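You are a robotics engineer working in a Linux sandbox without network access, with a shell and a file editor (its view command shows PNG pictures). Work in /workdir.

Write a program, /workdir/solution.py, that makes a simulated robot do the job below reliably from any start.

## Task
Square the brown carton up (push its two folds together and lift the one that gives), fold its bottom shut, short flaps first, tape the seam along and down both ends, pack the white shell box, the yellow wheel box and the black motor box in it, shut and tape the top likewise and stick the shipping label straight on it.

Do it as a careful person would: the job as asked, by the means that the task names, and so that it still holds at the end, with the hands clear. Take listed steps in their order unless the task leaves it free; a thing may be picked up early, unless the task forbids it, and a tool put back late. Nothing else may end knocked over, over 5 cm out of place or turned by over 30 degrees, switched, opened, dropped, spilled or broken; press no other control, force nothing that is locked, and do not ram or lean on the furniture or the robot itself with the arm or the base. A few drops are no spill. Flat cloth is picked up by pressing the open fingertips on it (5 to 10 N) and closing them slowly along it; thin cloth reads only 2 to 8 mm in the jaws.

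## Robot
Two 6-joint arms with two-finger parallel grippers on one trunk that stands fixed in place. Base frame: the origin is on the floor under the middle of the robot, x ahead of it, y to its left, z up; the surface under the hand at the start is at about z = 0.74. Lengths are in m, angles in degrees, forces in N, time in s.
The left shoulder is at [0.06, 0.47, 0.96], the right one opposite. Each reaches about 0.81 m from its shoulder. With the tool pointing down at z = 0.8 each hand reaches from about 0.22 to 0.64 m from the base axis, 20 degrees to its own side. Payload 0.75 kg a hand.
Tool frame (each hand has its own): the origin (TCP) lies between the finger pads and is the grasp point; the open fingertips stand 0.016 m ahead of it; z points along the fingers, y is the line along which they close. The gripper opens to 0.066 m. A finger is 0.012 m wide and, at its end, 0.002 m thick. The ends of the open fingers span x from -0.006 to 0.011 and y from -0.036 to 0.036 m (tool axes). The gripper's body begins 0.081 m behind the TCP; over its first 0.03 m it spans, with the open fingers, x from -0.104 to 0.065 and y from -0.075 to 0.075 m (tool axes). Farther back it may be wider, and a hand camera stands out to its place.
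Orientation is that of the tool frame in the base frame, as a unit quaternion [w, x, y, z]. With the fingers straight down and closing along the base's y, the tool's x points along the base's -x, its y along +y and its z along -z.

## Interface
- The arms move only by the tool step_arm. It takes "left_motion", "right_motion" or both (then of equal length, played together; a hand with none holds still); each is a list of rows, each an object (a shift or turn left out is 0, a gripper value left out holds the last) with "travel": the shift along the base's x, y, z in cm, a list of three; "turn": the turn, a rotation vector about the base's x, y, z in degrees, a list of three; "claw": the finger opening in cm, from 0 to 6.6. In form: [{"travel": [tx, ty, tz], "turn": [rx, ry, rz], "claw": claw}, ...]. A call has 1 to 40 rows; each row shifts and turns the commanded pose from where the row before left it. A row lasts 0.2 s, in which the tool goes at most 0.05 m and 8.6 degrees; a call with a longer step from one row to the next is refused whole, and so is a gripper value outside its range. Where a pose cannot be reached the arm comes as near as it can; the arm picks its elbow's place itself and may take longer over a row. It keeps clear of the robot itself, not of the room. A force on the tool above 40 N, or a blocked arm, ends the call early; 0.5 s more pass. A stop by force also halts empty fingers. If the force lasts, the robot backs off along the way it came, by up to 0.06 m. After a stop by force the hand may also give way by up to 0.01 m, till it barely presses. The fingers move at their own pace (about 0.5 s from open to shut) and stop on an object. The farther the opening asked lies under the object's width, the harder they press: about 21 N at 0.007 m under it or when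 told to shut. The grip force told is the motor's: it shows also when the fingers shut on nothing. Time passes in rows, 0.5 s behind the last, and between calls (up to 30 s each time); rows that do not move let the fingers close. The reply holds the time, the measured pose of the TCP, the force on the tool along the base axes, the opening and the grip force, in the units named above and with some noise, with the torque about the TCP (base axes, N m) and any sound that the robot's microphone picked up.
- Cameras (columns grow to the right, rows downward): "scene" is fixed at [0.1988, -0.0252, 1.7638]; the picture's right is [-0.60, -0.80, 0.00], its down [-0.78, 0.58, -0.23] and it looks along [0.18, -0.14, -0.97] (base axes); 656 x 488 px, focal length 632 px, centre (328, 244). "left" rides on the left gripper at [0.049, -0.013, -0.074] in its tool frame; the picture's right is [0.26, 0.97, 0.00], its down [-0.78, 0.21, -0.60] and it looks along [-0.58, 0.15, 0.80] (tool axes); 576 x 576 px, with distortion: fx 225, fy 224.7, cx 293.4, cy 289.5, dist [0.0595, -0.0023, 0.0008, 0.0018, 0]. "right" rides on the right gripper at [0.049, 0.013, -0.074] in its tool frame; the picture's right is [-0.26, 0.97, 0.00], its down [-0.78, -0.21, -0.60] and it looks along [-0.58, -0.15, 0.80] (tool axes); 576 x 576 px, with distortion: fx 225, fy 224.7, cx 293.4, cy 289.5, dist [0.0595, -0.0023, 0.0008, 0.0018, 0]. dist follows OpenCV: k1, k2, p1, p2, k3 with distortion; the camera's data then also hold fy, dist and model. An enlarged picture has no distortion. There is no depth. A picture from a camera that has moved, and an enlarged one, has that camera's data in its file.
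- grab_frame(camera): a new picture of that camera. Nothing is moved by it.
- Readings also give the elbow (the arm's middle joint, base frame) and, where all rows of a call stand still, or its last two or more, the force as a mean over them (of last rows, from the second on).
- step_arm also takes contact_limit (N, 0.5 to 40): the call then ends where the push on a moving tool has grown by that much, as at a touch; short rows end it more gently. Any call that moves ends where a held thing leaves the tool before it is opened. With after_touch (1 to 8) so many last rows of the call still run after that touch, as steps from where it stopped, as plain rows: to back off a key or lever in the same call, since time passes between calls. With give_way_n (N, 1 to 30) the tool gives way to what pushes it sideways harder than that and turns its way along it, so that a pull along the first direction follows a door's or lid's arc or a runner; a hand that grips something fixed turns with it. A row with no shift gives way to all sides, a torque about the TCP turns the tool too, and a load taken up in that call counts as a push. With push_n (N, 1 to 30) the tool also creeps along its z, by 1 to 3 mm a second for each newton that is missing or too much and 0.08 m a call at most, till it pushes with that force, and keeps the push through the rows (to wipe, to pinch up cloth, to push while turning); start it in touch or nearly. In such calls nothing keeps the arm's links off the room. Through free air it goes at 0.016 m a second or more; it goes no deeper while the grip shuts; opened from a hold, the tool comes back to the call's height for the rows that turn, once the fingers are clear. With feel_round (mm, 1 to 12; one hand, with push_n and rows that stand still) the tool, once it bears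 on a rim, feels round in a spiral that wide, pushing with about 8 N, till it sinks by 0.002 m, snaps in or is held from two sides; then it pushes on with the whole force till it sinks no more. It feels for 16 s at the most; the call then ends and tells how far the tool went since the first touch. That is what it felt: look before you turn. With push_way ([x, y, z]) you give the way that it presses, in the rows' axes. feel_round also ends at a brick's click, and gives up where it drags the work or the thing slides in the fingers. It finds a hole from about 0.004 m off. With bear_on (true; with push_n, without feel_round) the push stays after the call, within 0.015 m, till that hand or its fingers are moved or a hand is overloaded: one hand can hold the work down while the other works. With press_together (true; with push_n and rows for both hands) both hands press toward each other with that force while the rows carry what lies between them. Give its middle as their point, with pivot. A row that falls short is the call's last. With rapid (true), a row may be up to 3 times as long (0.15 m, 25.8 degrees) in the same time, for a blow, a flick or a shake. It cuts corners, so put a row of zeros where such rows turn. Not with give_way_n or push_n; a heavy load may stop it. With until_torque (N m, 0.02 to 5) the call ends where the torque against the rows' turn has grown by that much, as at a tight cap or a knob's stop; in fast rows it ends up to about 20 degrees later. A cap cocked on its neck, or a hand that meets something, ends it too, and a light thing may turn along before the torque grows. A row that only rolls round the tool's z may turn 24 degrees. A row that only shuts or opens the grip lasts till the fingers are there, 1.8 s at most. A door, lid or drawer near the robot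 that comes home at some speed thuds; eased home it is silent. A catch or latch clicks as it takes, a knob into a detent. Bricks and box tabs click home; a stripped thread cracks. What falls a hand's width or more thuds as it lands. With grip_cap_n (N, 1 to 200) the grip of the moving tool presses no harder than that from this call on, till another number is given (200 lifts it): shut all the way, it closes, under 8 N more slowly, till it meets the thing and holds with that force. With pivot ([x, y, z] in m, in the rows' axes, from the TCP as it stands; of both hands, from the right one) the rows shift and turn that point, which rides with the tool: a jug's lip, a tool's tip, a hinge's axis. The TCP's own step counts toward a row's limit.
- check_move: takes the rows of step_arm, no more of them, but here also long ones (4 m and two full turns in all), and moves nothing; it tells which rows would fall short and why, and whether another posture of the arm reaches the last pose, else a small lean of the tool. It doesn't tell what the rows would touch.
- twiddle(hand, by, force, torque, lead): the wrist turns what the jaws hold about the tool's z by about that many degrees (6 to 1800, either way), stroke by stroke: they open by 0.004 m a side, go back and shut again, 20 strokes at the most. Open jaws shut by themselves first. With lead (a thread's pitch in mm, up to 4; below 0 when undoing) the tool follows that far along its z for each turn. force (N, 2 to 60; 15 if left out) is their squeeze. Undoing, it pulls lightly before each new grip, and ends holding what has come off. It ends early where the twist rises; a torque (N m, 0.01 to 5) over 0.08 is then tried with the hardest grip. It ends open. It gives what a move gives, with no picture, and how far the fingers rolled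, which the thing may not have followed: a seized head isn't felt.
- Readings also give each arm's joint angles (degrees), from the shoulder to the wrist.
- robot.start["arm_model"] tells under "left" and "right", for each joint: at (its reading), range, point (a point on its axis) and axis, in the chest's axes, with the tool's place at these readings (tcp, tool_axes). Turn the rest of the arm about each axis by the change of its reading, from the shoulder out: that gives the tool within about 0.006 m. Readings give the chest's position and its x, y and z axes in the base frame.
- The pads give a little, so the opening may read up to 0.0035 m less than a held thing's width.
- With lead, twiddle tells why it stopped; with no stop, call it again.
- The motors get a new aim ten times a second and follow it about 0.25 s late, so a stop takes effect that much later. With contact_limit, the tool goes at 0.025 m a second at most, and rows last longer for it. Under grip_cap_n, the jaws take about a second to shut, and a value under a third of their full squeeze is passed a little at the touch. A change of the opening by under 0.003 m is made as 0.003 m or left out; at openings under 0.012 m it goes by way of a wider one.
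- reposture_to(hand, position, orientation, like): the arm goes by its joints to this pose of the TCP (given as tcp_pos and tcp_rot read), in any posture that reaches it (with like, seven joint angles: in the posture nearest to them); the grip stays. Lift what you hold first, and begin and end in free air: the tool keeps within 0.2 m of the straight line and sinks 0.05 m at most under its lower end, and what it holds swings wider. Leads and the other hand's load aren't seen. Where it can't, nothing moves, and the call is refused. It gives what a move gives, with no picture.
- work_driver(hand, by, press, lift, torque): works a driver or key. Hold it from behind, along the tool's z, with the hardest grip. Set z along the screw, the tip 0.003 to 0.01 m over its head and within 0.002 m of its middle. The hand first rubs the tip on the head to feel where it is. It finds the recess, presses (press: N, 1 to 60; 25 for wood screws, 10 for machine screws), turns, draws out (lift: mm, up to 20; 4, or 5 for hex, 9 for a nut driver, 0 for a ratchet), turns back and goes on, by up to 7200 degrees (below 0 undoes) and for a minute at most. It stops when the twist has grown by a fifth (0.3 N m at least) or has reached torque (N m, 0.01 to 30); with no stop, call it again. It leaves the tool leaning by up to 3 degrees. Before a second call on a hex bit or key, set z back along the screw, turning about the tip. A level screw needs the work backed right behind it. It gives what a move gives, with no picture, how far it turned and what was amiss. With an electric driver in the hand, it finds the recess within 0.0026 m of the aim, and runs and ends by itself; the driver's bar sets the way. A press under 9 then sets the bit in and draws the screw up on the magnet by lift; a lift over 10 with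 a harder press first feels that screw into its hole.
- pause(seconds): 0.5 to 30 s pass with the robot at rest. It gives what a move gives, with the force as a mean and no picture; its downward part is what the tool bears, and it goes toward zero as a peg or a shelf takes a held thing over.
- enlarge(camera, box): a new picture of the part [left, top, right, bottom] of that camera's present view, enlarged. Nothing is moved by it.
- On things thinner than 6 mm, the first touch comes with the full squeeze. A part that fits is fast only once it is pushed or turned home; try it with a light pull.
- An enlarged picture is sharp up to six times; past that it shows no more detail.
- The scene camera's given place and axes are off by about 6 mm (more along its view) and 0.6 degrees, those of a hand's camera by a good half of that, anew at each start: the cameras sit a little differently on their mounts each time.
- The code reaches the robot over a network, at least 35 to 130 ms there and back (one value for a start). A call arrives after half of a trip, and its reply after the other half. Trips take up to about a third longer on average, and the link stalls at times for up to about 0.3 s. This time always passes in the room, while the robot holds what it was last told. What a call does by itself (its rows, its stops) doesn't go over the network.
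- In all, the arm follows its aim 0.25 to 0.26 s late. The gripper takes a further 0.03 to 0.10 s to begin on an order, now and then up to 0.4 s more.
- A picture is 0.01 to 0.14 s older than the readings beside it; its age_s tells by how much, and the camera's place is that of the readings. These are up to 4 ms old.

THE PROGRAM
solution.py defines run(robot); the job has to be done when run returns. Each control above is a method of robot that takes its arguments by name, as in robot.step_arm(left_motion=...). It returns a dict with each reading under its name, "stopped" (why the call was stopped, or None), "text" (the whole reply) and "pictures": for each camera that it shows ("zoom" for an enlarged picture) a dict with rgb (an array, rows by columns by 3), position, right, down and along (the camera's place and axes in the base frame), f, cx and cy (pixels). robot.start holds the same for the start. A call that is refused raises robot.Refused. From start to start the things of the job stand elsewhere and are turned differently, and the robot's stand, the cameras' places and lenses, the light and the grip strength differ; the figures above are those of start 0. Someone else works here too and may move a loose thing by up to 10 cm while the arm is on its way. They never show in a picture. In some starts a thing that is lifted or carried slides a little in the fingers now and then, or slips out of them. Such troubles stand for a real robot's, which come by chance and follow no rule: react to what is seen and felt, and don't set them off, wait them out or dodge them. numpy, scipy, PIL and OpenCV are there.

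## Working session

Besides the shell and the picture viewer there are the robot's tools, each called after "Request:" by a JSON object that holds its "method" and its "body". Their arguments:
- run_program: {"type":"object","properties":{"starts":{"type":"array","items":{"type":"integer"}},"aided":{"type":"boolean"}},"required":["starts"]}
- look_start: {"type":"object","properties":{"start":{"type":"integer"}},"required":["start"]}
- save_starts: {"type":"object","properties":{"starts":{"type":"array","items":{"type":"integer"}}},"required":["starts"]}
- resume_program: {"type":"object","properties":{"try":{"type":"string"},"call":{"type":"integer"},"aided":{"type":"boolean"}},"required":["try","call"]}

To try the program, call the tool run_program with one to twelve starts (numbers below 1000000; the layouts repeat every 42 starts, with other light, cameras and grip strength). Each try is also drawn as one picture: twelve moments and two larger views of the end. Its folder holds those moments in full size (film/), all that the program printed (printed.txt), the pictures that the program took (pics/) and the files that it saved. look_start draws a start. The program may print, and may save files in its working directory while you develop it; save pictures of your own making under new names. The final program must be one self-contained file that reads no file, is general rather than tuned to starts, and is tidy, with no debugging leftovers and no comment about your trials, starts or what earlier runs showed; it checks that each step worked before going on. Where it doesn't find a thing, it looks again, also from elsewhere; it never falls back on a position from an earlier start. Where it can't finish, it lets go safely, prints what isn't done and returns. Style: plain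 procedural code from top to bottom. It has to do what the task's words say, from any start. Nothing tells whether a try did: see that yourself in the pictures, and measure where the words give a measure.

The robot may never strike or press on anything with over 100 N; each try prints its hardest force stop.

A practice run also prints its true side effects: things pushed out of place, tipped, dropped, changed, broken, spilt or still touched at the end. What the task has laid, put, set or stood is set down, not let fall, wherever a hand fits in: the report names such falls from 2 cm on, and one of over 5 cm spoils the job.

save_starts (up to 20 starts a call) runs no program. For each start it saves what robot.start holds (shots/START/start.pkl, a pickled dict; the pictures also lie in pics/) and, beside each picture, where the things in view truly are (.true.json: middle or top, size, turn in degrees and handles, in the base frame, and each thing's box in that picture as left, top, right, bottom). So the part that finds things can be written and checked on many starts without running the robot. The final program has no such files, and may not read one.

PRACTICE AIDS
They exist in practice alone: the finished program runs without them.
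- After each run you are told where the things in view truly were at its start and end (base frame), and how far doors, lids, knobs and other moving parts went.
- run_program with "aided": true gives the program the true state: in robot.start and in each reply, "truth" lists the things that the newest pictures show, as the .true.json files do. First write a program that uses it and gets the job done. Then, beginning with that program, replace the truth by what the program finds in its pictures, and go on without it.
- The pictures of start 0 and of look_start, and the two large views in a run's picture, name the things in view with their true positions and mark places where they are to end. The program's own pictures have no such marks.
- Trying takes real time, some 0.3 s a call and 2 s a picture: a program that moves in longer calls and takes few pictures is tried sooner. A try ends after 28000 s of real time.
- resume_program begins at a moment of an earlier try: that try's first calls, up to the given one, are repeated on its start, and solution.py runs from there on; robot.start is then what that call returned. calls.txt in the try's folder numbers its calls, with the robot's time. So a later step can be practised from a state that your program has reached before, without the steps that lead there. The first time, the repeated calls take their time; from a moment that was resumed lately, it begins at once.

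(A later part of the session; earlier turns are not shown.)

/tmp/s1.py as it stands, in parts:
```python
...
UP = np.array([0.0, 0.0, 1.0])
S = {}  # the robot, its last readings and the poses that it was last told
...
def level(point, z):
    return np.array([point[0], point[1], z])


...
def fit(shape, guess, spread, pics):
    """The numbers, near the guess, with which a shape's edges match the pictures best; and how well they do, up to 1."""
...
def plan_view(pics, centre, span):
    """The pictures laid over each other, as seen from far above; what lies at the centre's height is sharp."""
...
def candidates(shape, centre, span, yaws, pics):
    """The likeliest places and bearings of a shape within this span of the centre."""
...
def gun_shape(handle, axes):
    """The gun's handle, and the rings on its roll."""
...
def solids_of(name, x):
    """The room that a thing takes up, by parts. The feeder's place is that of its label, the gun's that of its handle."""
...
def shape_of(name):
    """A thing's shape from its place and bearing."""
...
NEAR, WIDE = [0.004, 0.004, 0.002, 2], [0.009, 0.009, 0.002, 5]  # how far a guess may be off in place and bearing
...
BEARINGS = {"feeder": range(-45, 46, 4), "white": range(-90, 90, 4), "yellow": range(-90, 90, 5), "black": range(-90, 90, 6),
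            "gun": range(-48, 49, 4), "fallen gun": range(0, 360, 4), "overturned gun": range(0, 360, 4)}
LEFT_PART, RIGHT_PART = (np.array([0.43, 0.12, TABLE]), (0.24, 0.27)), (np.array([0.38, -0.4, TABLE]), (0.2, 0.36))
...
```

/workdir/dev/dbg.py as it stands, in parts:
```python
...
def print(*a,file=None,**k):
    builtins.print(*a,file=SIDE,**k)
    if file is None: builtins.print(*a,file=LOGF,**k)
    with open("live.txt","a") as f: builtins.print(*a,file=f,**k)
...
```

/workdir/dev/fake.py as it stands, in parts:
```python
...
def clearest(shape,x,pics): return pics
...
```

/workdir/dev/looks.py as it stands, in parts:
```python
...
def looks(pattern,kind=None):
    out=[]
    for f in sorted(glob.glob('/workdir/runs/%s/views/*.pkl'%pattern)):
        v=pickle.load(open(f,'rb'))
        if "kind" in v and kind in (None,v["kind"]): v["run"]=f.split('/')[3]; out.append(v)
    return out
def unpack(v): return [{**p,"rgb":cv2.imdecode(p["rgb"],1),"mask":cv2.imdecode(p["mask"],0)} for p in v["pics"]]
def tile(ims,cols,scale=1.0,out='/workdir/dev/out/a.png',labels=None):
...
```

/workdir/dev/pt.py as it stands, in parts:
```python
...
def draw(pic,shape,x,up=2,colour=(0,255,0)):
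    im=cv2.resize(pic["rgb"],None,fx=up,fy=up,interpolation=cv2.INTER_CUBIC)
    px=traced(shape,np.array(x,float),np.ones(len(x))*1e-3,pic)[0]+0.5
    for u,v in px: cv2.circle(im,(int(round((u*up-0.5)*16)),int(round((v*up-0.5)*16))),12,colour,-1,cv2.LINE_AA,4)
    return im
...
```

View /workdir/runs/140_start75/pics/043_scene.png

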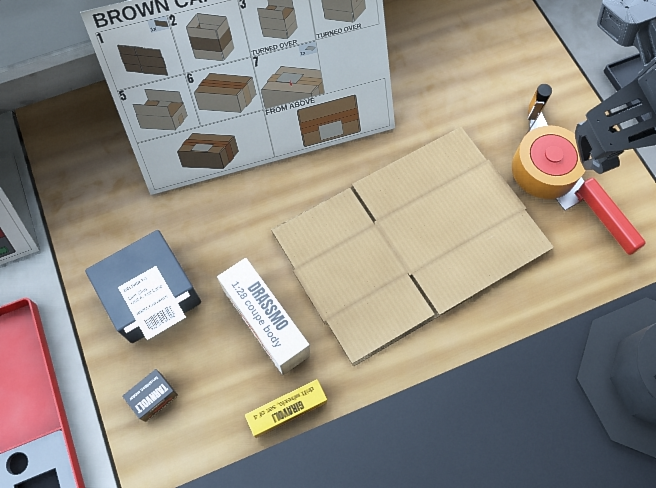

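```bash
cd /workdir; cat dev/tape.py; cat dev/pt.py; for s in 64 73 74 76 77 78 81 82; do echo "== $s"; grep -n -E "NOT|broken|False|!!|SEARCH|Stopped" runs/140_start$s/log.txt | grep -v "heard: snap$" | cut -c1-150; done
```

```text
ROLLER = np.array([0.2354, -0.033, 0.0])  # from the handle's middle, in the gun's axes: along, left and up as it lies
GRIP_YIELD = 9.0  # degrees by which the gun is levered in the jaws per N m
GUN_WEIGHT = 4.5 * UP, np.array([0.115, 0.015, 0.0])


def gun_hold(handle, along):
    """Where the right hand grips the lying gun, turned a little where its wrist would be at its end."""
    p = level(handle + 0.048 * along, TABLE + 0.023)
    toward = max(bearing(along), bearing(p - SHOULDER["right"]) + 11.5)
    return p, slant(toward + 180, 0)


def gun_arc(p, R, angles):
    """Poses in which the handle is raised while the head stays on the table."""
    return [(p + 0.195 * (sin(angle) * UP + (1 - cos(angle)) * R[:, 0]), R) for angle in angles]


def gun_turning(p, R):
    return level(p + 0.06 * R[:, 0], 1.08)


def holds_gun():
    return S["gripping"]["right"] and opening("right") > 0.017


def take_gun(handle, along):
    """Lifts the gun with a light grip, so that it swings down in the jaws till its butt bears on the hand."""
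    p, R = gun_hold(handle, along)
    reach("right", p + 0.05 * UP, R)
    go("right", p, speed=0.08)
    way = gun_arc(p, R, (15, 30, 42, 50, 60))
    if abs(miss("right")[2]) < 0.012 and abs(grip("right", 0.0, grip_cap_n=12) - 0.0235) < 0.005:
        follow({"right": way + [lifted(way[-1], 0.04 * UP)]}, speed=0.08)
        grip("right", 0.0, grip_cap_n=200)
    else:
        grip("right", 0.05)
    if holds_gun():
        go("right", gun_turning(p, R))
        swing({"right": (gun_turning(p, R), rot(UP, 180) @ R)})
        S["gun"] = np.array([-0.012, 0, -0.03]), rot([0, 1, 0], -46) @ rot([1, 0, 0], 180)
        if holds_gun() and see_gun():
            return True
    return_gun(handle, along)
    return False


def return_gun(handle, along):
    """Lays the gun down, head first, and leaves the hand open above it."""
    p, R = gun_hold(handle, along)
    way = gun_arc(p + 0.002 * UP, R, (60, 50, 42, 30, 15, 0))
    untrim("right")
    for turn in (180, 0):
        if holds_gun():
            swing({"right": (gun_turning(p, R), rot(UP, turn) @ R)})
    if holds_gun():
        follow({"right": [lifted(way[0], 0.04 * UP), way[0], way[1]]}, speed=0.1)
    if holds_gun():
        grip("right", 0.0, grip_cap_n=12)
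        follow({"right": way[2:]}, speed=0.06)
    grip("right", 0.045, grip_cap_n=200)
    travel({"right": (p + 0.12 * UP, R)}, 0.88)


def retrieving(name, home, side, tilt, turn):
    """The ways on which a fallen gun, held near its butt, is raised till it hangs, and laid down at home right side up."""
    def way(handle, along, side, stages):
        return [(level(handle + x * along, TABLE + z), tool_axes(sin(tilt) * along - cos(tilt) * UP, side * across(along)))
                for x, z, tilt in stages]

    handle, along = S["things"][name]["centre"], S["things"][name]["axes"][:, 0]
    rise = (-0.01, 0.12), (-0.01, 0.025), (0, 0.1), (0.04, 0.18), (0.11, 0.25), (0.14, 0.35)
    descent = (0.08, 0.35, 0), (0.2, 0.34, 35), (0.15, 0.27, 35), (0.06, 0.21, 30), (0, 0.12, 25), (-0.025, 0.03, 20)
    return (way(handle, along, -side if name == "overturned gun" else side, [(x, z, tilt) for x, z in rise]),
            way(home[0], rot(UP, turn) @ home[1], side, descent))


def retrieve_gun(name, home):
    def worth(choice):
        return min(0.5, *(ease("right", *place) for way in retrieving(name, home, *choice) for place in way))

    choice = max(itertools.product((1, -1), (0, 20, -20, 40, -40), (0, 12, -12)), key=worth)
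    need(worth(choice) > -0.2, "the gun has fallen out of reach")
    travel({"right": (*retrieving(name, home, *choice)[0][0], 0.05)}, 1.05)
    find(name, [sight("right")])
    rise, descent = retrieving(name, home, *choice)
    reach("right", *rise[0])
    go("right", *rise[1], speed=0.08, contact_limit=20)
    grip("right", 0.0, grip_cap_n=12)
    follow({"right": rise[2:]}, speed=0.08)
    if holds_gun():
        swing({"right": descent[0]})
        follow({"right": descent[1:]}, speed=0.08)
    grip("right", 0.045, grip_cap_n=200)
    shift("right", 0.09 * UP)


def roller_place(rim, seam):
    """Where the gun's roller is: along the seam, beside it and above it."""
    p, R = pose("right")
    handle, axes = S["gun"]
    return (p + R @ (handle + axes @ ROLLER) - rim) @ np.column_stack([seam, across(seam), UP])


def rolling(rim, seam, x, height, pitch, onward=0, upward=0, aside=0):
    """The pose to aim at, so that the roller stands at a place and pushes along the seam and upward.

    Where that would stretch the arm too far, the gun is slewed a little toward the shoulder.
    """
    handle, axes = S["gun"]
    side, roller = across(seam), handle + axes @ ROLLER
    head, place = -sin(pitch) * seam - cos(pitch) * UP, rim + x * seam + aside * side + height * UP
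    R, push = np.column_stack([head, np.cross(head, side), -side]) @ axes.T, onward * seam + upward * UP
    span = np.linalg.norm(place - R @ (roller + HAND_LENGTH * UP) - SHOULDER["right"])
    R = rot(UP, -np.clip(220 * (span - 0.565), 0, 10) * (pitch > 0)) @ R
    roller = R.T @ rot(side, -GRIP_YIELD * np.cross(R @ roller, push) @ side) @ R @ roller
    return exerting("right", place - R @ roller, R, (GUN_WEIGHT[0], handle + axes @ GUN_WEIGHT[1]), (push, roller))


def holding_down(rim, seam, push, lift=0.0):
    """The left hand with its shut fingers on the carton, beside the gun's track."""
    tip = rim - 0.025 * seam + 0.057 * across(seam) + (0.002 + lift) * UP
    return (*pushing("left", tip, slant(bearing(seam) - 60, 56), -push * UP), 0.004)


def roll(rim, seam, *stages, speed=0.06):
    """Leads the roller through these stages; tells whether tape was heard, as it is at a strip's start and after every 2 cm."""
    S["heard"].discard("rip")
    follow({"right": [rolling(rim, seam, *stage) for stage in stages]}, speed=speed)
    return "rip" in S["heard"]


def pried():
    """How far the gun has levered the jaws apart."""
    return opening("right") - S["snug"]


def steer(rim, seam, height=None):
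    """Checks the gun and the strip, and trims the roller onto the seam and to a height."""
    need(holds_gun(), "the gun has slipped")
    need(pried() < 0.003 and see_gun(), "the gun has turned in the jaws")
    need("snap" not in S["heard"], "the strip has torn")
    _, y, z = roller_place(rim, seam)
    S["trim"]["right"] = S["trim"]["right"] - 0.7 * y * across(seam) - (0 if height is None else 0.8 * (z - height)) * UP


def flattest(rim, seam, x, height, pitches):
    """The first of these pitches at which the hand has reach and room."""
    places = [rolling(rim, seam, x, height, pitch) for pitch in pitches]
    return next((pitch for pitch, (p, R) in zip(pitches, places) if ease("right", p, R) > 0.25
                 and room((p, R, S["snug"]), others("gun", "roll")) > 0.012), pitches[-1])


def press_wall(rim, seam, end, height, pitch):
    """Presses on the far (1) or near (-1) wall, ever harder, and tells how deep the tape was heard to take.

    The roller slides down as it presses, which levers the gun least.
    """
    roll(rim, seam, (0.131 * end, height, pitch))
    loose, depth = pried(), 0
    for push in range(2, 11):
        if roll(rim, seam, (0.125 * end, height - 0.0015 * push, pitch, -push * end, -0.25 * push), speed=0.03):
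            depth = -roller_place(rim, seam)[2]
        if depth or pried() > loose + 0.0007:
            break
    roll(rim, seam, (0.131 * end, height - 0.004, pitch))
    return depth


def tape_far_end(rim, seam):
    """Starts the strip low on the far wall, and presses it on again under the rim."""
    swing({"right": rolling(rim, seam, 0.17, 0.0, 20, aside=-0.05)})
    see_gun()
    untrim("right")
    pitch = flattest(rim, seam, 0.14, -0.05, range(50, 33, -4))
    roll(rim, seam, (0.145, -0.04, pitch))
    steer(rim, seam, -0.04)
    for height in (-0.04, -0.036, -0.032):
        roll(rim, seam, (0.137, height, pitch))
        steer(rim, seam, height)
        if press_wall(rim, seam, 1, height, pitch) and "snap" not in S["heard"]:
            break
        S["heard"].clear()
    else:
        raise Trouble("the tape doesn't take")
    steer(rim, seam)
    press_wall(rim, seam, 1, -0.01, pitch)
    untrim("right")
    roll(rim, seam, (0.128, 0.018, pitch - 4))


def make_way(rim, seam):
    """The left hand leaves the seam and holds the carton beside the gun's track."""
    untrim("left")
    follow({"left": [lifted(S["aim"]["left"], 0.025 * UP), lifted(S["aim"]["left"], 0.04 * UP + 0.06 * across(seam))]})
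    follow({"left": [holding_down(rim, seam, 0, 0.03), holding_down(rim, seam, 0, 0.01), holding_down(rim, seam, 11)]}, speed=0.08)


def tape_top(rim, seam):
    """Rolls along the seam, and presses harder wherever the tape isn't heard to run."""
    for x in (0.087, 0.075):
        untrim("right")
        roll(rim, seam, (0.112, 0.026, 30), (x + 0.012, 0.024, 16), (x + 0.008, 0.02, 2))
        steer(rim, seam, 0.019)
        roll(rim, seam, (x + 0.005, 0.014, -2, 0, -7), (x, 0.014, -5, 0, -11))
        if roller_place(rim, seam)[0] < 0.116:
            break
    S["trim"]["right"][2] = 0
    push, heard_at = 11, roller_place(rim, seam)[0]
    for step, x in enumerate(np.arange(0.069, -0.1, -0.012)):
        if step == 3:
            make_way(rim, seam)
        if step % 3 == 0:
            steer(rim, seam)
        for push in range(push, 21, 3):
            if roll(rim, seam, (x, 0.014, -8, 0, -push)):
                heard_at = roller_place(rim, seam)[0]
            if heard_at - roller_place(rim, seam)[0] < 0.024:
                break
    follow({"left": [holding_down(rim, seam, 17)]})
    steer(rim, seam)
    roll(rim, seam, (-0.11, 0.014, -10, 0, -10), (-0.12, 0.012, -14, 0, -8), speed=0.03)


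def tape_near_end(rim, seam):
    """Presses the tape on under the near rim, and then low on the wall; a steep gun slides less, so it is set lower."""
    def pitch_at(height):
        return flattest(rim, seam, -0.13, max(height - 0.012, -0.038), range(-78, -55, 2))

    roll(rim, seam, (-0.126, 0.008, -25, 0, -3), *[(-0.131, -0.004, pitch) for pitch in np.linspace(-35, pitch_at(-0.004), 4)])
    low = max(-0.035, -0.024 - 0.0013 * (pitch_at(-0.024) + 78))
    for height in (-0.002, low, low, low + 0.009, low):
        for _ in range(2):
            steer(rim, seam)
            roll(rim, seam, (-0.133, height, pitch_at(height)))
            S["trim"]["right"][2] -= 0.8 * (roller_place(rim, seam)[2] - height)
        if press_wall(rim, seam, -1, height, pitch_at(height)) > 0.028:
            break
    pitch = pitch_at(height)
    untrim("right")
    roll(rim, seam, (-0.14, height, pitch + 7), (-0.15, height, -50), (-0.165, height, -35), (-0.18, -0.025, -20))
    see_gun()


def lay_tape(rim, seam):
    """Lays a strip up the far wall, along the seam and down the near wall; tells whether it ran through in one piece.

    The tape takes at about 5 N, bridges up to 5 cm and is cut where the gun is drawn farther away.
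    """
    S["heard"].clear()
    S["snug"], whole = opening("right"), True
    try:
        for part in (tape_far_end, tape_top, tape_near_end):
            part(rim, seam)
    except Trouble as why:
        print(f"Taping broken off: {why}.")
        whole = False
    x, _, height = roller_place(rim, seam)
    x += 0.015 * np.sign(x) * (abs(x) > 0.105)
    pitch = np.clip(200 * x, -20, 20)
    untrim("right")
    roll(rim, seam, (x, height, pitch), (x, 0.07, pitch), (0.55 * x, 0.1, 0, 0, 0, -0.12))
    untrim("left")
    shift("left", 0.06 * UP)
    return whole
import sys,time,pickle; sys.path.insert(0,'/workdir/dev')
exec("".join(open('/workdir/dev/%s.py'%p).read() for p in "core kin plan close cal look fit boxes flat shapes find tape flip pack label".split()))
from looks import *
np.set_printoptions(precision=3,suppress=True,linewidth=200)
def draw(pic,shape,x,up=2,colour=(0,255,0)):
    im=cv2.resize(pic["rgb"],None,fx=up,fy=up,interpolation=cv2.INTER_CUBIC)
    px=traced(shape,np.array(x,float),np.ones(len(x))*1e-3,pic)[0]+0.5
    for u,v in px: cv2.circle(im,(int(round((u*up-0.5)*16)),int(round((v*up-0.5)*16))),12,colour,-1,cv2.LINE_AA,4)
    return im
def numbers(c): return np.r_[c["middle"]-c["axes"][2,1]*0.075*sin(c["shear"])*UP,bearing(c["axes"][:,0]),c["shear"],np.nan_to_num(c["flaps"])]

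def ints(v,k=1): return "["+" ".join("-" if np.isnan(a) else "%d"%round(a*k) for a in v)+"]"
== 64
80:   GUN NOT SEEN q0.10
81:Taping broken off: the gun has turned in the jaws.
83:## MARK lay_tape False call 578 t=990.8
== 73
11:  !! call 54 stopped in row 3 (left hand): the force on the tool changed by as much as was asked; the commanded pose now lies on the row's line, as
13:SEARCH ('yellow',)
24:  !! call 166 stopped in row 1 (left hand): the force on the tool passed its limit at 41 N (the readings are from after the stop); the commanded po
== 74
73:   GUN NOT SEEN q0.06
== 76
== 77
== 78
== 81
== 82
```

```bash
cd /workdir; cat dev/looks.py; cat dev/shapes.py; sed -n 1,200p dev/fit.py
```

```text
import pickle,glob,cv2,numpy as np
def looks(pattern,kind=None):
    out=[]
    for f in sorted(glob.glob('/workdir/runs/%s/views/*.pkl'%pattern)):
        v=pickle.load(open(f,'rb'))
        if "kind" in v and kind in (None,v["kind"]): v["run"]=f.split('/')[3]; out.append(v)
    return out
def unpack(v): return [{**p,"rgb":cv2.imdecode(p["rgb"],1),"mask":cv2.imdecode(p["mask"],0)} for p in v["pics"]]
def tile(ims,cols,scale=1.0,out='/workdir/dev/out/a.png',labels=None):
    h=max(i.shape[0] for i in ims); w=max(i.shape[1] for i in ims); rows=-(-len(ims)//cols)
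    S=np.zeros((rows*h,cols*w,3),np.uint8)
    for k,i in enumerate(ims):
        i=np.ascontiguousarray(i[...,::-1])
        if labels: cv2.putText(i,labels[k],(3,16),0,0.6,(0,0,0),3); cv2.putText(i,labels[k],(3,16),0,0.6,(0,255,255),1)
        S[k//cols*h:k//cols*h+i.shape[0],k%cols*w:k%cols*w+i.shape[1]]=i
    cv2.imwrite(out,cv2.resize(S,None,fx=scale,fy=scale,interpolation=cv2.INTER_AREA))


BOARD = 0.0035
# how far the two short flaps and the two long flaps are folded in
OPEN, CREASED, CAUGHT, SHUT = np.array([[0.0, 0, 0, 0], [57, 57, 0, 0], [85, 85, 35, 35], [90, 90, 90, 90]])
LABEL = np.array([0.09, 0.06, 0.0002])
CIRCLE = np.array([heading(angle) for angle in range(0, 361, 10)])


def carton_from(x, lying, far):
    """A carton's state from its place, its bearing, the angle between its walls and the angles of the flaps at one end."""
    return {"middle": np.array(x[:3]) + lying * 0.075 * sin(x[4]) * UP, "axes": rot(UP, x[3]) @ rot([1, 0, 0], 90 * lying),
            "shear": x[4], "flaps": np.array(x[5:9]), "lying": lying, "far": far}


def carton_numbers(carton):
    """The numbers of a carton that rests on the table."""
    height = BOARD if carton["lying"] else 0.0515 + 0.075 * cos(carton["far"][0])
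    return np.r_[carton["middle"][:2], TABLE + height, bearing(carton["axes"][:, 0]), carton["shear"], carton["flaps"]]


def carton_boards(carton):
    ways = np.array([[1.0, 0, 0], heading(carton["shear"])])
    parts = []
    for k, (side, way, width, half, gap) in enumerate(2 * [(0.11 * ways[0], ways[1], 0.15, 0.047, 0.008)]
                                                      + 2 * [(0.075 * ways[1], -ways[0], 0.22, 0.0512, 0.0055)]):
        out = (-1) ** k * np.array([way[1], -way[0], 0])
        middle = (-1) ** k * side + BOARD / 2 * out
        parts.append((middle, [way, out, UP], (width, BOARD, 2 * half)))
        for end, angle in ((UP, carton["flaps"][k]), (-UP, carton["far"][k])):
            onward, face = cos(angle) * end - sin(angle) * out, cos(angle) * out + sin(angle) * end
            parts.append((middle + half * end + 0.038 * onward, [way, face, onward], (width - gap, BOARD, 0.076)))
    return [solid(carton["middle"] + carton["axes"] @ centre, carton["axes"] @ np.transpose(axes), size) for centre, axes, size in parts]


def carton_shape(carton):
    """The carton's shape from its numbers; those left out stay as they are."""
    numbers, behind = carton_numbers(carton), [corners(thing) for thing in others()]
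    return lambda x: wired(carton_boards(carton_from(np.r_[x, numbers[len(x):]], carton["lying"], carton["far"])), behind)


def strung(*lines):
    """The edges from each point of these lines to the next."""
    return np.vstack([np.stack([line[:-1], line[1:]], 1) for line in lines])


def gun_shape(handle, axes):
    """The gun's handle, and the rings on its roll."""
    edges, bodies = wired([solid(handle + 0.005 * axes[:, 0], axes, (0.1275, 0.0216, 0.026))])
    rings = [[0.1295, 0.0265, height] + radius * arc for radius, height, arc in (
        (0.0546, 0.024, CIRCLE), (0.038, 0.024, CIRCLE), (0.0367, 0.024, CIRCLE), (0.014, 0.0285, CIRCLE[::2]),
        (0.0546, -0.024, CIRCLE[17:21]))]
    return np.vstack([edges, handle + strung(*rings) @ axes.T]), bodies


def overturned_shape(x):
    """The gun on its other side: the handle, the side plate and what that leaves in sight of the roll."""
    handle, axes = np.array(x[:3]), rot(UP, x[3]) @ rot([0, 1, 0], -4)
    edges, bodies = wired([solid(handle, axes, (0.117, 0.0216, 0.026))])
    plate = [(0.057, 0.015), (0.055, -0.042), (0.161, -0.045), (0.243, 0.024), (0.236, 0.035), (0.193, 0.025), (0.057, 0.015)]
    rings = [[0.1295, -0.0265, 0.024] + radius * CIRCLE[21:34] for radius in (0.0546, 0.038)]
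    return np.vstack([edges, handle + strung([level(corner, 0.0254) for corner in plate], *rings) @ axes.T]), bodies


def solids_of(name, x):
    """The room that a thing takes up, by parts. The feeder's place is that of its label, the gun's that of its handle."""
    origin, axes = np.array(x[:3]), rot(UP, x[3])
    parts = {"feeder": {"feeder": ((0, 0, 0), LABEL), "housing": ((0.0425, 0, -0.0385), (0.108, 0.118, 0.073))},
             "gun": {"gun": ((0, 0, 0), (0.14, 0.024, 0.03)), "roll": ((0.1295, 0.0265, 0), (0.1, 0.1, 0.058))}}
    return {part: solid(origin + axes @ offset, axes, size)
            for part, (offset, size) in parts.get(name, {name: ((0, 0, 0), BOX_SIZES.get(name, LABEL))}).items()}


def shape_of(name):
    """A thing's shape from its place and bearing."""
    if name == "overturned gun":
        return overturned_shape
    if "gun" in name:
        return lambda x: gun_shape(np.array(x[:3]), rot(UP, x[3]))
    screens = carton_boards(S["carton"]) if "carton" in S and name != "label" else []
    behind = [corners(thing) for thing in screens + (others(name) if name in BOX_SIZES else [])]
    return lambda x: wired(solids_of(name, x).values(), behind)


def numbers_of(thing):
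    return np.r_[thing["centre"], bearing(thing["axes"][:, 0])]


TURNS = 12  # directions in which edges are told apart
CUBE_EDGES = np.array([(i, i | bit) for i in range(8) for bit in (1, 2, 4) if not i & bit])
PLAIN = 51  # of 255: what a place without an edge scores on the whole
DICE = np.random.default_rng(0)


def corners(thing):
    return thing["centre"] + block(*[(-half, half) for half in thing["size"] / 2]) @ thing["axes"].T


def wired(solids, behind=()):
    """A shape: the edges of these solids, and the bodies that may hide them."""
    bodies = np.array([corners(thing) for thing in solids])
    return bodies[:, CUBE_EDGES].reshape(-1, 2, 3), np.array([*bodies, *behind])


def hidden(eye, points, bodies):
    sides = bodies[:, [1, 2, 4]] - bodies[:, :1]
    inverse, margin = np.linalg.inv(sides), 0.0004 / np.linalg.norm(sides, axis=2)
    start = np.einsum("ni,nij->nj", eye - bodies[:, 0], inverse)
    way = np.float32(inverse.transpose(2, 0, 1)) @ np.float32(points - eye).T + 1e-9
    one, two = [np.float32(face - start).T[..., None] / way for face in (margin, 1 - margin)]
    enter, leave = np.minimum(one, two).max(0), np.maximum(one, two).min(0)
    return ((enter < np.minimum(leave, 1)) & (leave > 0)).any(0)


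def edge_map(pic, blur):
    """How much each pixel looks like a straight edge: one map for each direction, one below the other."""
    if "edges" not in pic:
        light = np.log(pic["rgb"].astype(np.float32) + 15) @ np.complex64([0.3 + 0.8j, 0.5 + 0.4j, 0.2 - 1.2j])
        waves = fft.fft2(np.pad(light, 12, "edge"))
        v, u = np.meshgrid(*[np.float32(2 * np.pi * fft.fftfreq(n)) for n in waves.shape], indexing="ij", sparse=True)
        slopes = []
        for angle in np.arange(TURNS) * 180 / TURNS:
            along, aside = u * cos(angle) + v * sin(angle), v * cos(angle) - u * sin(angle)
            kernel = aside * np.exp(-0.5 * np.minimum((3.2 * along) ** 2 + (0.85 * aside) ** 2, 30))
            slopes.append(np.abs(fft.ifft2(waves * kernel))[12:-12, 12:-12])
        around = np.sqrt(cv2.GaussianBlur(sum(slope ** 2 for slope in slopes) / TURNS, (0, 0), 2.5) + 0.004 ** 2)
        free = cv2.erode(pic["mask"], np.ones((5, 5), np.uint8)) > 0
        pic["edges"] = np.vstack([np.uint8(np.where(free, np.minimum(85 * slope / around, 255), PLAIN)) for slope in slopes])
    return cv2.GaussianBlur(pic["edges"], (0, 0), blur) if blur else pic["edges"]


def traced(shape, x, spread, pic):
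    """Pixels along the shape's visible edges, how they move with its numbers, and where their direction's map begins."""
    edges, bodies = shape(x)
    lengths = np.linalg.norm(np.diff(project(pic, edges), axis=1)[:, 0], axis=1)
    counts = np.where(np.linalg.norm(edges[:, 1] - edges[:, 0], axis=1) > 0.00355, np.minimum(lengths / 5 + 1, 60), 0).astype(int)
    which = np.repeat(np.arange(len(edges)), counts)
    share = ((np.arange(len(which)) - (np.cumsum(counts) - counts)[which] + 0.5) / counts[which])[:, None]

    def points(edges, onward=0.0):
        return edges[which, 0] + (share + onward) * (edges[which, 1] - edges[which, 0])

    pixels, (height, width) = project(pic, points(edges)), pic["mask"].shape
    seen = ((pixels > 2) & (pixels < [width - 2, height - 2])).all(1)
    seen[seen] = pic["mask"][tuple(pixels[seen, ::-1].astype(int).T)] > 0
    seen[seen] = ~hidden(pic["position"], points(edges)[seen], bodies)
    which, share, pixels = which[seen], share[seen], pixels[seen]
    slopes = np.zeros((len(spread), *pixels.shape))
    for k, step in enumerate(np.diag(spread)):
        slopes[k] = (project(pic, points(shape(x + 0.1 * step)[0])) - pixels) / 0.1
    du, dv = (project(pic, points(edges, 0.01)) - pixels).T
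    return pixels - 0.5, slopes, np.round(np.arctan2(dv, du) / np.pi * TURNS) % TURNS * height


def agreement(trace, edges, steps):
    """For each step in the shape's numbers: how much of an edge there is at the traced pixels in all."""
    pixels, slopes, first_row = trace
    if not len(pixels):
        return np.zeros(len(steps))
    u, v = [np.float32(pixels[:, k]) + np.float32(steps) @ np.float32(slopes[..., k]) for k in (0, 1)]
    v = np.float32(first_row) + np.clip(v, 0, len(edges) // TURNS - 1)
    found = cv2.remap(edges, u, v, cv2.INTER_LINEAR, borderValue=PLAIN)
    return (found.sum(1, dtype=float) - PLAIN * len(pixels)) / 255


def fit(shape, guess, spread, pics):
    """The numbers, near the guess, with which a shape's edges match the pictures best; and how well they do, up to 1."""
    guess, spread = np.array(guess, float), np.array(spread, float)
    x = guess
    for scale, blur in ((1, 2.5), (0.4, 1.2), (0.15, 0)):
        traces, maps = [traced(shape, x, spread, pic) for pic in pics], [edge_map(pic, blur) for pic in pics]
        count = sum(len(trace[0]) for trace in traces) + 20

        def worth(steps):
            found = sum(agreement(trace, edges, steps) for trace, edges in zip(traces, maps))
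            return found / count - 0.002 * np.sum((steps + (x - guess) / spread) ** 2, axis=1)

        steps = DICE.normal(size=(1500 if scale == 1 else 200, len(x))) * scale
        steps[0] = 0
        for shrink in 0.6 ** np.arange(1, 9):
            best = steps[np.argsort(-worth(steps))[:20]]
            mixed = DICE.choice(best[:8], 200) + 0.6 * (DICE.choice(best, 200) - DICE.choice(best, 200))
            jumps = DICE.normal(size=mixed.shape) * scale * np.where(DICE.random(mixed.shape) < 0.7 / len(x), 1, 0.2 * shrink)
            steps = np.vstack([best, mixed + jumps])
        quality, x = worth(best[:1])[0], x + best[0] * spread
    return x, quality


def plan_view(pics, centre, span):
    """The pictures laid over each other, as seen from far above; what lies at the centre's height is sharp."""
    size = np.round(np.array(span) / 0.001).astype(int)
    plan = {"position": centre + 100 * UP, "right": heading(0), "down": heading(-90), "along": -UP, "f": 100 / 0.002,
            "cx": size[0] / 2, "cy": size[1] / 2}
    points = on_level(plan, np.stack(np.meshgrid(*map(np.arange, size)), -1) + 0.5, centre[2])
    total, weights = 0, 0.001
    for pic in pics:
        pixels, offset = np.float32(project(pic, points) - 0.5), pic["position"] - points
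        free = cv2.erode(cv2.remap(pic["mask"], pixels, None, cv2.INTER_NEAREST), np.ones((9, 9), np.uint8))
        weight = cv2.blur(free, (9, 9)) * np.sqrt(pic["f"]) * np.maximum(offset[..., 2], 0) ** 2 / np.linalg.norm(offset, axis=-1) ** 3
        total, weights = total + weight[..., None] * cv2.remap(pic["rgb"], pixels, None, cv2.INTER_LINEAR), weights + weight
    return {**plan, "rgb": total / weights[..., None], "mask": np.uint8(weights > 500)}


def candidates(shape, centre, span, yaws, pics):
    """The likeliest places and bearings of a shape within this span of the centre."""
    points = shape([*centre, 0])[0].reshape(-1, 3)
    margin = np.linalg.norm((points - centre)[:, :2], axis=1).max()
    plan = plan_view(pics, level(centre, points[:, 2].max() - 0.002), np.add(span, margin))
    steps = np.array(list(itertools.product(*[np.arange(-half, half, 0.004) for half in span])))
    edges, scores = edge_map(plan, 1.2), []
    for yaw in yaws:
        pixels, slopes, rows = traced(lambda xy: shape([*xy, centre[2], yaw]), centre[:2], [1, 1], plan)
        lengthwise = rows == round(-yaw / 180 * TURNS) % TURNS * len(plan["mask"])
        means = [np.concatenate([agreement((pixels[part], slopes[:, part], rows[part]), edges, some)
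                                 for some in np.array_split(steps, 12)]) / (part.sum() + 1) for part in (lengthwise, ~lengthwise)]
        scores.append(np.minimum(*means) + 0.25 * sum(means))
    scores = np.array(scores)
    best, found = scores.max(0), []
    for _ in range(5):
        k = best.argmax()
        found.append([*(centre[:2] + steps[k]), centre[2], yaws[scores[:, k].argmax()]])
        best[np.linalg.norm(steps - steps[k], axis=1) < 0.015] = -1
    return found
```

```bash
cd /workdir; cat dev/spy.py | cut -c1-260 | head -150; ls runs/140_start79/views | wc -l
```

```text
TRUE_NAMES={"white":"white shell box","yellow":"yellow wheel box","black":"black motor box","feeder":"shipping label","gun":"red tape gun","fallen gun":"red tape gun","overturned gun":"red tape gun","label":"shipping label"}
SHIFT=np.zeros(3)
def listed(name): return any(t["name"]==name for t in S.get("truth",[]))
_note=note
def note(reply):
    _note(reply)
    if "truth" in reply: S["truth"]=reply["truth"]
    if "truth" in reply and "pictures" in reply and reply["pictures"]:
        for t in reply["truth"]: S.setdefault("seen",{})[t["name"]]={**t,"call":getattr(S["robot"],"n",0)}
    return reply
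def fresh(name,calls=8):
    t=S.get("seen",{}).get(name)
    return t if t and t.get("call",0)>=S["robot"].n-calls else None
def true_carton(lying):
    d={n[13:]:fresh(n) for n in S.get("seen",{}) if n.startswith("brown carton") and "inside" not in n and fresh(n) and "centre" in fresh(n)}
    th=[180-d[k]["now"] if k=="back wall" else d[k]["now"] for k in d if k.endswith(" wall") and "now" in d[k]]
    if len(d)<4 or not th: return None
    th=np.mean(th)
    slope=np.array([cos(th),sin(th),0]); N={"left":np.cross(slope,UP),"front":np.array([0,1.,0])}; N["right"]=-N["left"]; N["back"]=-N["front"]
    O={"left":np.array([0.11,0,0]),"right":np.array([-0.11,0,0]),"front":0.075*slope,"back":-0.075*slope}
    src=[];dst=[]
    for k,t in d.items():
        side=k.split()[0] if k else "front"; o=O[side]+0.0018*N[side]
        if k.endswith("flap"):
            z=UP if "bottom" in k else -UP; o=o+0.0505*z+0.038*(z*cos(t["now"])-N[side]*sin(t["now"]))
        src.append(o); dst.append(t["centre"])
    src=np.array(src,float); dst=np.array(dst); R=Rotation.align_vectors(dst-dst.mean(0),src-src.mean(0))[0].as_matrix(); m=dst.mean(0)-R@src.mean(0)
    if not lying: sz=np.sign(R[2,2]); sx=np.sign(R[:,0]@heading(SEAM)); sy=sx*sz
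    else: sy=np.sign(R[2,1]); sz=-np.sign(R[0,2]); sx=sy*sz
    A=R*[sx,sy,sz]; end="bottom" if sz>0 else "top"; far="top" if sz>0 else "bottom"
    order=(["left","right"][::int(sx)])+(["front","back"][::int(sy)])
    flaps=np.array([d[n+" "+end+" flap"]["now"] if n+" "+end+" flap" in d else np.nan for n in order])
    fars=[d[n+" "+far+" flap"]["now"] for n in order if n+" "+far+" flap" in d]
    X=unit(level(A[:,0],0)); B=np.column_stack([X,across(X),UP]) if not lying else np.column_stack([X,UP,-across(X)])
    return dict(middle=m,axes=B,shear=th if sx*sy>0 else 180-th,flaps=flaps,far=fars,tilt=np.linalg.norm(rotvec(A@B.T)))
def ints(v,k=1): return "["+" ".join("-" if np.isnan(a) else "%d"%round(a*k) for a in v)+"]"
QUAL=[]
_accept=accept
def accept(name,x,quality):
    t=fresh(TRUE_NAMES[name],30 if S["step"]=="bearings" else 4); out="no truth"
    if t:
        c=np.array(t["handles"][0] if "gun" in name else t["centre"]); yaw=t["yaw"]+90*(name in("feeder","label"))
        out="err %s %.1f"%(ints(x[:3]-c,1e3),(x[3]-yaw+90)%180-90)+(" TILT %.0f"%t["tilt"] if t["tilt"]>3 else "")
    old=S["things"].get(name)
    print("   %s %s %.0f q%.2f %s"%(name,ints(x[:3],1e3),x[3],quality,out),"moved "+ints(x[:3]-old["centre"],1e3) if old else "")
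    return _accept(name,x,quality)
_find=find
def find(name,pics):
    log_look("thing",pics,S["things"][name],fresh(TRUE_NAMES[name]),name=name); return _find(name,pics)
_search=search
def search(*names,pics=None):
    if pics is None: print("SEARCH",names)
    elif names[0]=="feeder": log_look("survey",pics,None,dict(S.get("seen",{})))
    return _search(*names,pics=pics)
_fit_carton=fit_carton
def fit_carton(guess,pics):
    r=_fit_carton(guess,pics); QUAL.append(r[1]); return r
_find_carton=find_carton
def find_carton(guesses,pics,*a):
    QUAL.clear(); ok=_find_carton(guesses,pics,*a); c=S.get("carton",guesses[0]); t=true_carton(c["lying"])
    if len(pics)<12: log_look("carton",pics,list(guesses),t,found=ok)
    out="   %s %s %.1f th%.0f %s q%s"%(("lie" if c["lying"] else "std") if ok else "NOT FOUND",ints(c["middle"],1e3),bearing(c["axes"][:,0]),c["shear"],ints(c["flaps"]),ints(QUAL,100))
    if t: out+=" err %s %.1f %.0f %s"%(ints(c["middle"]-t["middle"],1e3),bearing(c["axes"][:,0])-bearing(t["axes"][:,0]),c["shear"]-t["shear"],ints(c["flaps"]-t["flaps"]))+(" TILT %.0f"%t["tilt"] if t["tilt"]>3 else ""); S["true_carton"]=t
    print(out); return ok
_tape_contrast=tape_contrast
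def tape_contrast(pics):
    r=_tape_contrast(pics); log_look("tape",pics,None,None); print("   tape",ints(r,100)); return r
_roll=roll
def roll(rim,seam,*stages,**k):
    S["frame"]=rim,seam; r=_roll(rim,seam,*stages,**k)
    gl("%.0f,%.0f" % (1000 * stages[-1][0], 1000 * stages[-1][1]) + ",%.0f" % max(np.abs(stages[-1][3:5] or [0]))); return r
_press_wall=press_wall
def press_wall(rim,seam,end,height,pitch):
    r=_press_wall(rim,seam,end,height,pitch); print("   wall",end,pitch,ints([height,r,pried()*10],1e3)); return r
def watch(name,tag=None,limit=1500):
    f=globals()[name]
    def g(*a,**k):
        if S["last"]["t"]>globals().get("LIMIT",1500) and name in("shut","square_up","move_box"): raise SystemError("out of time")
        S["step"]=tag or S.get("step"); r=f(*a,**k); mark(name+(" %s"%r if isinstance(r,(bool,np.bool_)) else "")); return r
    globals()[name]=g
for n in "get_bearings clear_table square stand seal turn_over pack stick_label".split(): watch(n,n.replace("get_",""))
for n in "slide raise_flaps place_flat square_up stand_up crease_short_flaps catch_short_flaps shut fetch_gun tape_far_end tape_top lay_tape retrieve_gun bring_gun_home lay_over take_label lay_label".split(): watch(n)
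_refit=refit
def refit(*a):
    r=_refit(*a); S["quality"]=r[1]; return r
_sight=sight
LASTPIC=[None]
def sight(camera):
    LASTPIC[0]=_sight(camera); return LASTPIC[0]
_see_gun=see_gun
def see_gun():
    before=S["gun"]; r=_see_gun(); log_look("held",LASTPIC[:],before,fresh("red tape gun",1),pose=pose("right"),seen=S["gun"])
    if "frame" in S and fresh("red tape gun",1): print("     seen",ints(roller_place(*S["frame"]),1e3),"true",ints(truth_roller(False)[0],1e3),file=SIDE)
    if not r: print("   GUN NOT SEEN q%.2f"%S["quality"])
    return r
def truth_roller(zoom=True):
    rim,X=S["frame"]
    if zoom: zoom_at("scene",rim+roller_place(rim,X)[0]*X,0.36)
    p,R=pose("right"); t=fresh("red tape gun",1); tc=true_carton(False) or S.get("true_carton")
    if not t or not tc: return np.full(3,np.nan),S["carton"],np.full(3,np.nan)
    c=np.array(t["centre"]); hh=np.array(t["handles"][0]); d=unit(c-hh); w=unit(np.cross(d,-R[:,1])); u=rot(w,-10.7)@d
    return (hh+np.column_stack([u,np.cross(w,u),w])@ROLLER-tc["middle"]-0.0505*UP)@tc["axes"],tc,w@tc["axes"]
def gl(tag):
    if not globals().get("ZOOM"):
        rim,X=S["frame"]; print("%-11s"%tag,S["robot"].n,"est",ints(roller_place(rim,X),1e3),"o%.1f"%(1e3*opening("right")),"M",ints([np.dot(S["last"]["right_torque"],across(X))],100)," ".join(S["heard"]-{"heard"}),file=SIDE); return
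    rim,X=S["frame"]; r,tc,w=truth_roller(); L=np.column_stack([X,across(X),UP]); G=S["gun"][1]
    print("%-11s"%tag,S["robot"].n,"est",ints(roller_place(rim,X),1e3),"true",ints(r,1e3),"o%.1f"%(1e3*opening("right")),"M",ints([np.dot(S["last"]["right_torque"],L[:,1])],100),"c",ints((tc["middle"]+0.0505*UP-rim)@tc["axes"],1e3)," ".join(S["heard"]-{"heard"
def peek(tag,cams=("scene",),lying=False):
    """dev: a picture for the truth, and one line of state"""
    for c in cams: LASTPIC[0]=_raw_view(c)
    S["seen"]={n:t for n,t in S.get("seen",{}).items() if t.get("call",0)>S["robot"].n-len(cams)}
    t=true_carton(lying); out="%-8s %d "%(tag,S["robot"].n)+" ".join("%s e%s F%s o%.0f g%.0f"%(h[0],ints(miss(h),1e3),ints(force(h)),opening(h)*1e3,S["last"][h+"_gripper_force"]) for h in HANDS)
    if t: out+=" | %s %.1f th%.0f %s"%(ints(t["middle"],1e3),bearing(t["axes"][:,0]),t["shear"],ints(t["flaps"]))+(" TILT %.0f"%t["tilt"] if t["tilt"]>2 else "")
    print(out)
def peek2(tag,cams=("scene","right")):
    """as peek, in the carton's axes"""
    for c in cams: _raw_view(c)
    S["seen"]={n:t for n,t in S.get("seen",{}).items() if t.get("call",0)>S["robot"].n-len(cams)}; A=S["carton"]["axes"]
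    t=true_carton(False) if cams else None; out="%-7s"%tag+" ".join("%s e%s F%s g%.0f"%(h[0],ints(miss(h)@A,1e3),ints(force(h)@A),S["last"][h+"_gripper_force"]) for h in HANDS)
    if t: out+=" | %s %.1f th%.0f %s"%(ints((t["middle"]-S["carton"]["middle"])@A,1e3),bearing(t["axes"][:,0])-bearing(A[:,0]),t["shear"],ints(t["flaps"]))+(" TILT %.0f"%t["tilt"] if t["tilt"]>2 else "")
    print(out)
102
```

```bash
cd /workdir; cat > /tmp/g1.py <<'E'
exec(open('/workdir/dev/pt.py').read())
ims=[];lab=[]
for run in ("140_start64","140_start74","140_start79","140_start83"):
    L=looks(run,"held")
    for k,v in enumerate(L):
        if np.allclose(v["guess"][0],v["seen"][0]) and np.allclose(v["guess"][1],v["seen"][1]):
            for w in (L[k-1],v):
                pic=unpack(w)[0]; p,R=w["pose"]; h,ax=w["seen"]
                ims.append(draw(pic,lambda x:gun_shape(p+R@h,R@ax),[0],up=1)); lab.append("%s %d"%(run[-2:],k))
print(len(ims)); tile(ims,4,0.62,labels=lab)
E
python3 /tmp/g1.py 2>&1 | tail; grep -n "def log_look" -A8 dev/dbg.py | cut -c1-250
```

```text
12
183:def log_look(kind,pics,guess,true,**more):
184-    pics=[{**{k:v for k,v in p.items() if k!="edges"},"rgb":cv2.imencode(".png",p["rgb"])[1],"mask":cv2.imencode(".png",p["mask"])[1]} for p in pics]
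185-    os.makedirs("views",exist_ok=True); VIEWS.append(0)
186-    pickle.dump(dict(kind=kind,call=S["robot"].n,step=S.get("step"),pics=pics,guess=guess,true=true,truth=S.get("truth"),things=S.get("things"),carton=S.get("carton"),
187-        poses={h:(*pose(h),opening(h)) for h in HANDS},**more),open("views/%03d.pkl"%len(VIEWS),"wb"))
188-import builtins,io
189-SIDE=io.StringIO()
190-def print(*a,file=None,**k):
191-    builtins.print(*a,file=SIDE,**k)
```

```bash
cd /workdir; cat > /tmp/b1.py <<'E'
exec(open('/workdir/dev/pt.py').read())
v=looks("140_start75","survey")[0]; pics=unpack(v)
S["things"]={}
for n,x in (("feeder",[.436,.121,.815,10]),("white",[.369,-.019,.773,14]),("yellow",[.236,-.002,.754,94])): S["things"].update(solids_of(n,x))
sh=shape_of("black"); c=LEFT_PART[0]+0.018*UP
print(np.array(candidates(sh,c,LEFT_PART[1],BEARINGS["black"],pics)))
for yaw in range(-90,90,15):
    print(yaw,fit(sh,[.325,.17,.758,yaw],WIDE,clearest(sh,[.325,.17,.758,yaw],pics)))
plan=plan_view(pics,level(c,0.774),np.add(LEFT_PART[1],0.04))
tile([np.uint8(plan["rgb"])],1,2,out='/workdir/dev/out/b.png')
E
python3 /tmp/b1.py 2>&1 | tail -30; cat dev/boxes.py | head -20
```

```text
[[  0.314   0.186   0.758 -54.   ]
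 [  0.434   0.154   0.758 -54.   ]
 [  0.65    0.038   0.758  42.   ]
 [  0.634   0.006   0.758  42.   ]
 [  0.642   0.022   0.758  42.   ]]
-90 (array([  0.326,   0.17 ,   0.757, -71.512]), np.float64(0.46988479854192383))
-75 (array([  0.326,   0.17 ,   0.757, -71.372]), np.float64(0.49609461639817304))
-60 (array([  0.326,   0.17 ,   0.757, -71.307]), np.float64(0.48422932107456246))
-45 (array([  0.326,   0.17 ,   0.757, -71.235]), np.float64(0.434652039138279))
-30 (array([  0.317,   0.164,   0.758, -34.949]), np.float64(0.09865456879045939))
-15 (array([ 0.323,  0.166,  0.756, -8.608]), np.float64(0.09406915764514476))
0 (array([ 0.326,  0.17 ,  0.756, -0.504]), np.float64(0.10830946679576568))
15 (array([ 0.331,  0.18 ,  0.758, 18.719]), np.float64(0.23695392362214612))
30 (array([ 0.336,  0.166,  0.757, 18.901]), np.float64(0.19812192595003056))
45 (array([ 0.324,  0.17 ,  0.756, 41.18 ]), np.float64(0.10697879578644014))
60 (array([ 0.319,  0.17 ,  0.758, 57.54 ]), np.float64(0.08825616722511903))
75 (array([ 0.314,  0.175,  0.757, 81.795]), np.float64(0.1110381965657736))


BOX_SIZES = {"white": np.array([0.16, 0.05, 0.068]), "yellow": np.array([0.112, 0.032, 0.03]),
             "black": np.array([0.058, 0.042, 0.036])}
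PARKING = {"white": (-0.083, 0.0), "yellow": (0.006, 0.045), "black": (0.006, -0.065)}  # on the platform, where both arms reach
GENTLE = 7  # the white box is crushed by a full grip


def holds(box):
    """Ways to take a box by its sides, the plainest first: what each costs, and the tool's place and axes in the box's axes."""
    length, _, height = box["size"]
    depth, off_centre = (0.022, 0.015) if height > 0.05 else (0.013, length / 2 - 0.018)
    found = []
    for tilt, lean, along, roll in itertools.product((0, 8, -8, 16, -16, 24, -24, 35, -35, 46, -46), (0, 10, -10, 18, -18),
                                                     (0, off_centre, -off_centre), (0, 180)):
        R = rot([1, 0, 0], lean) @ slant(0, tilt, roll)
        found.append((abs(tilt) / 100 + abs(lean) / 30 + 0.3 * (along != 0), [along, 0, height / 2 - depth] - R @ TIP, R))
    return sorted(found, key=lambda hold: hold[0])
```

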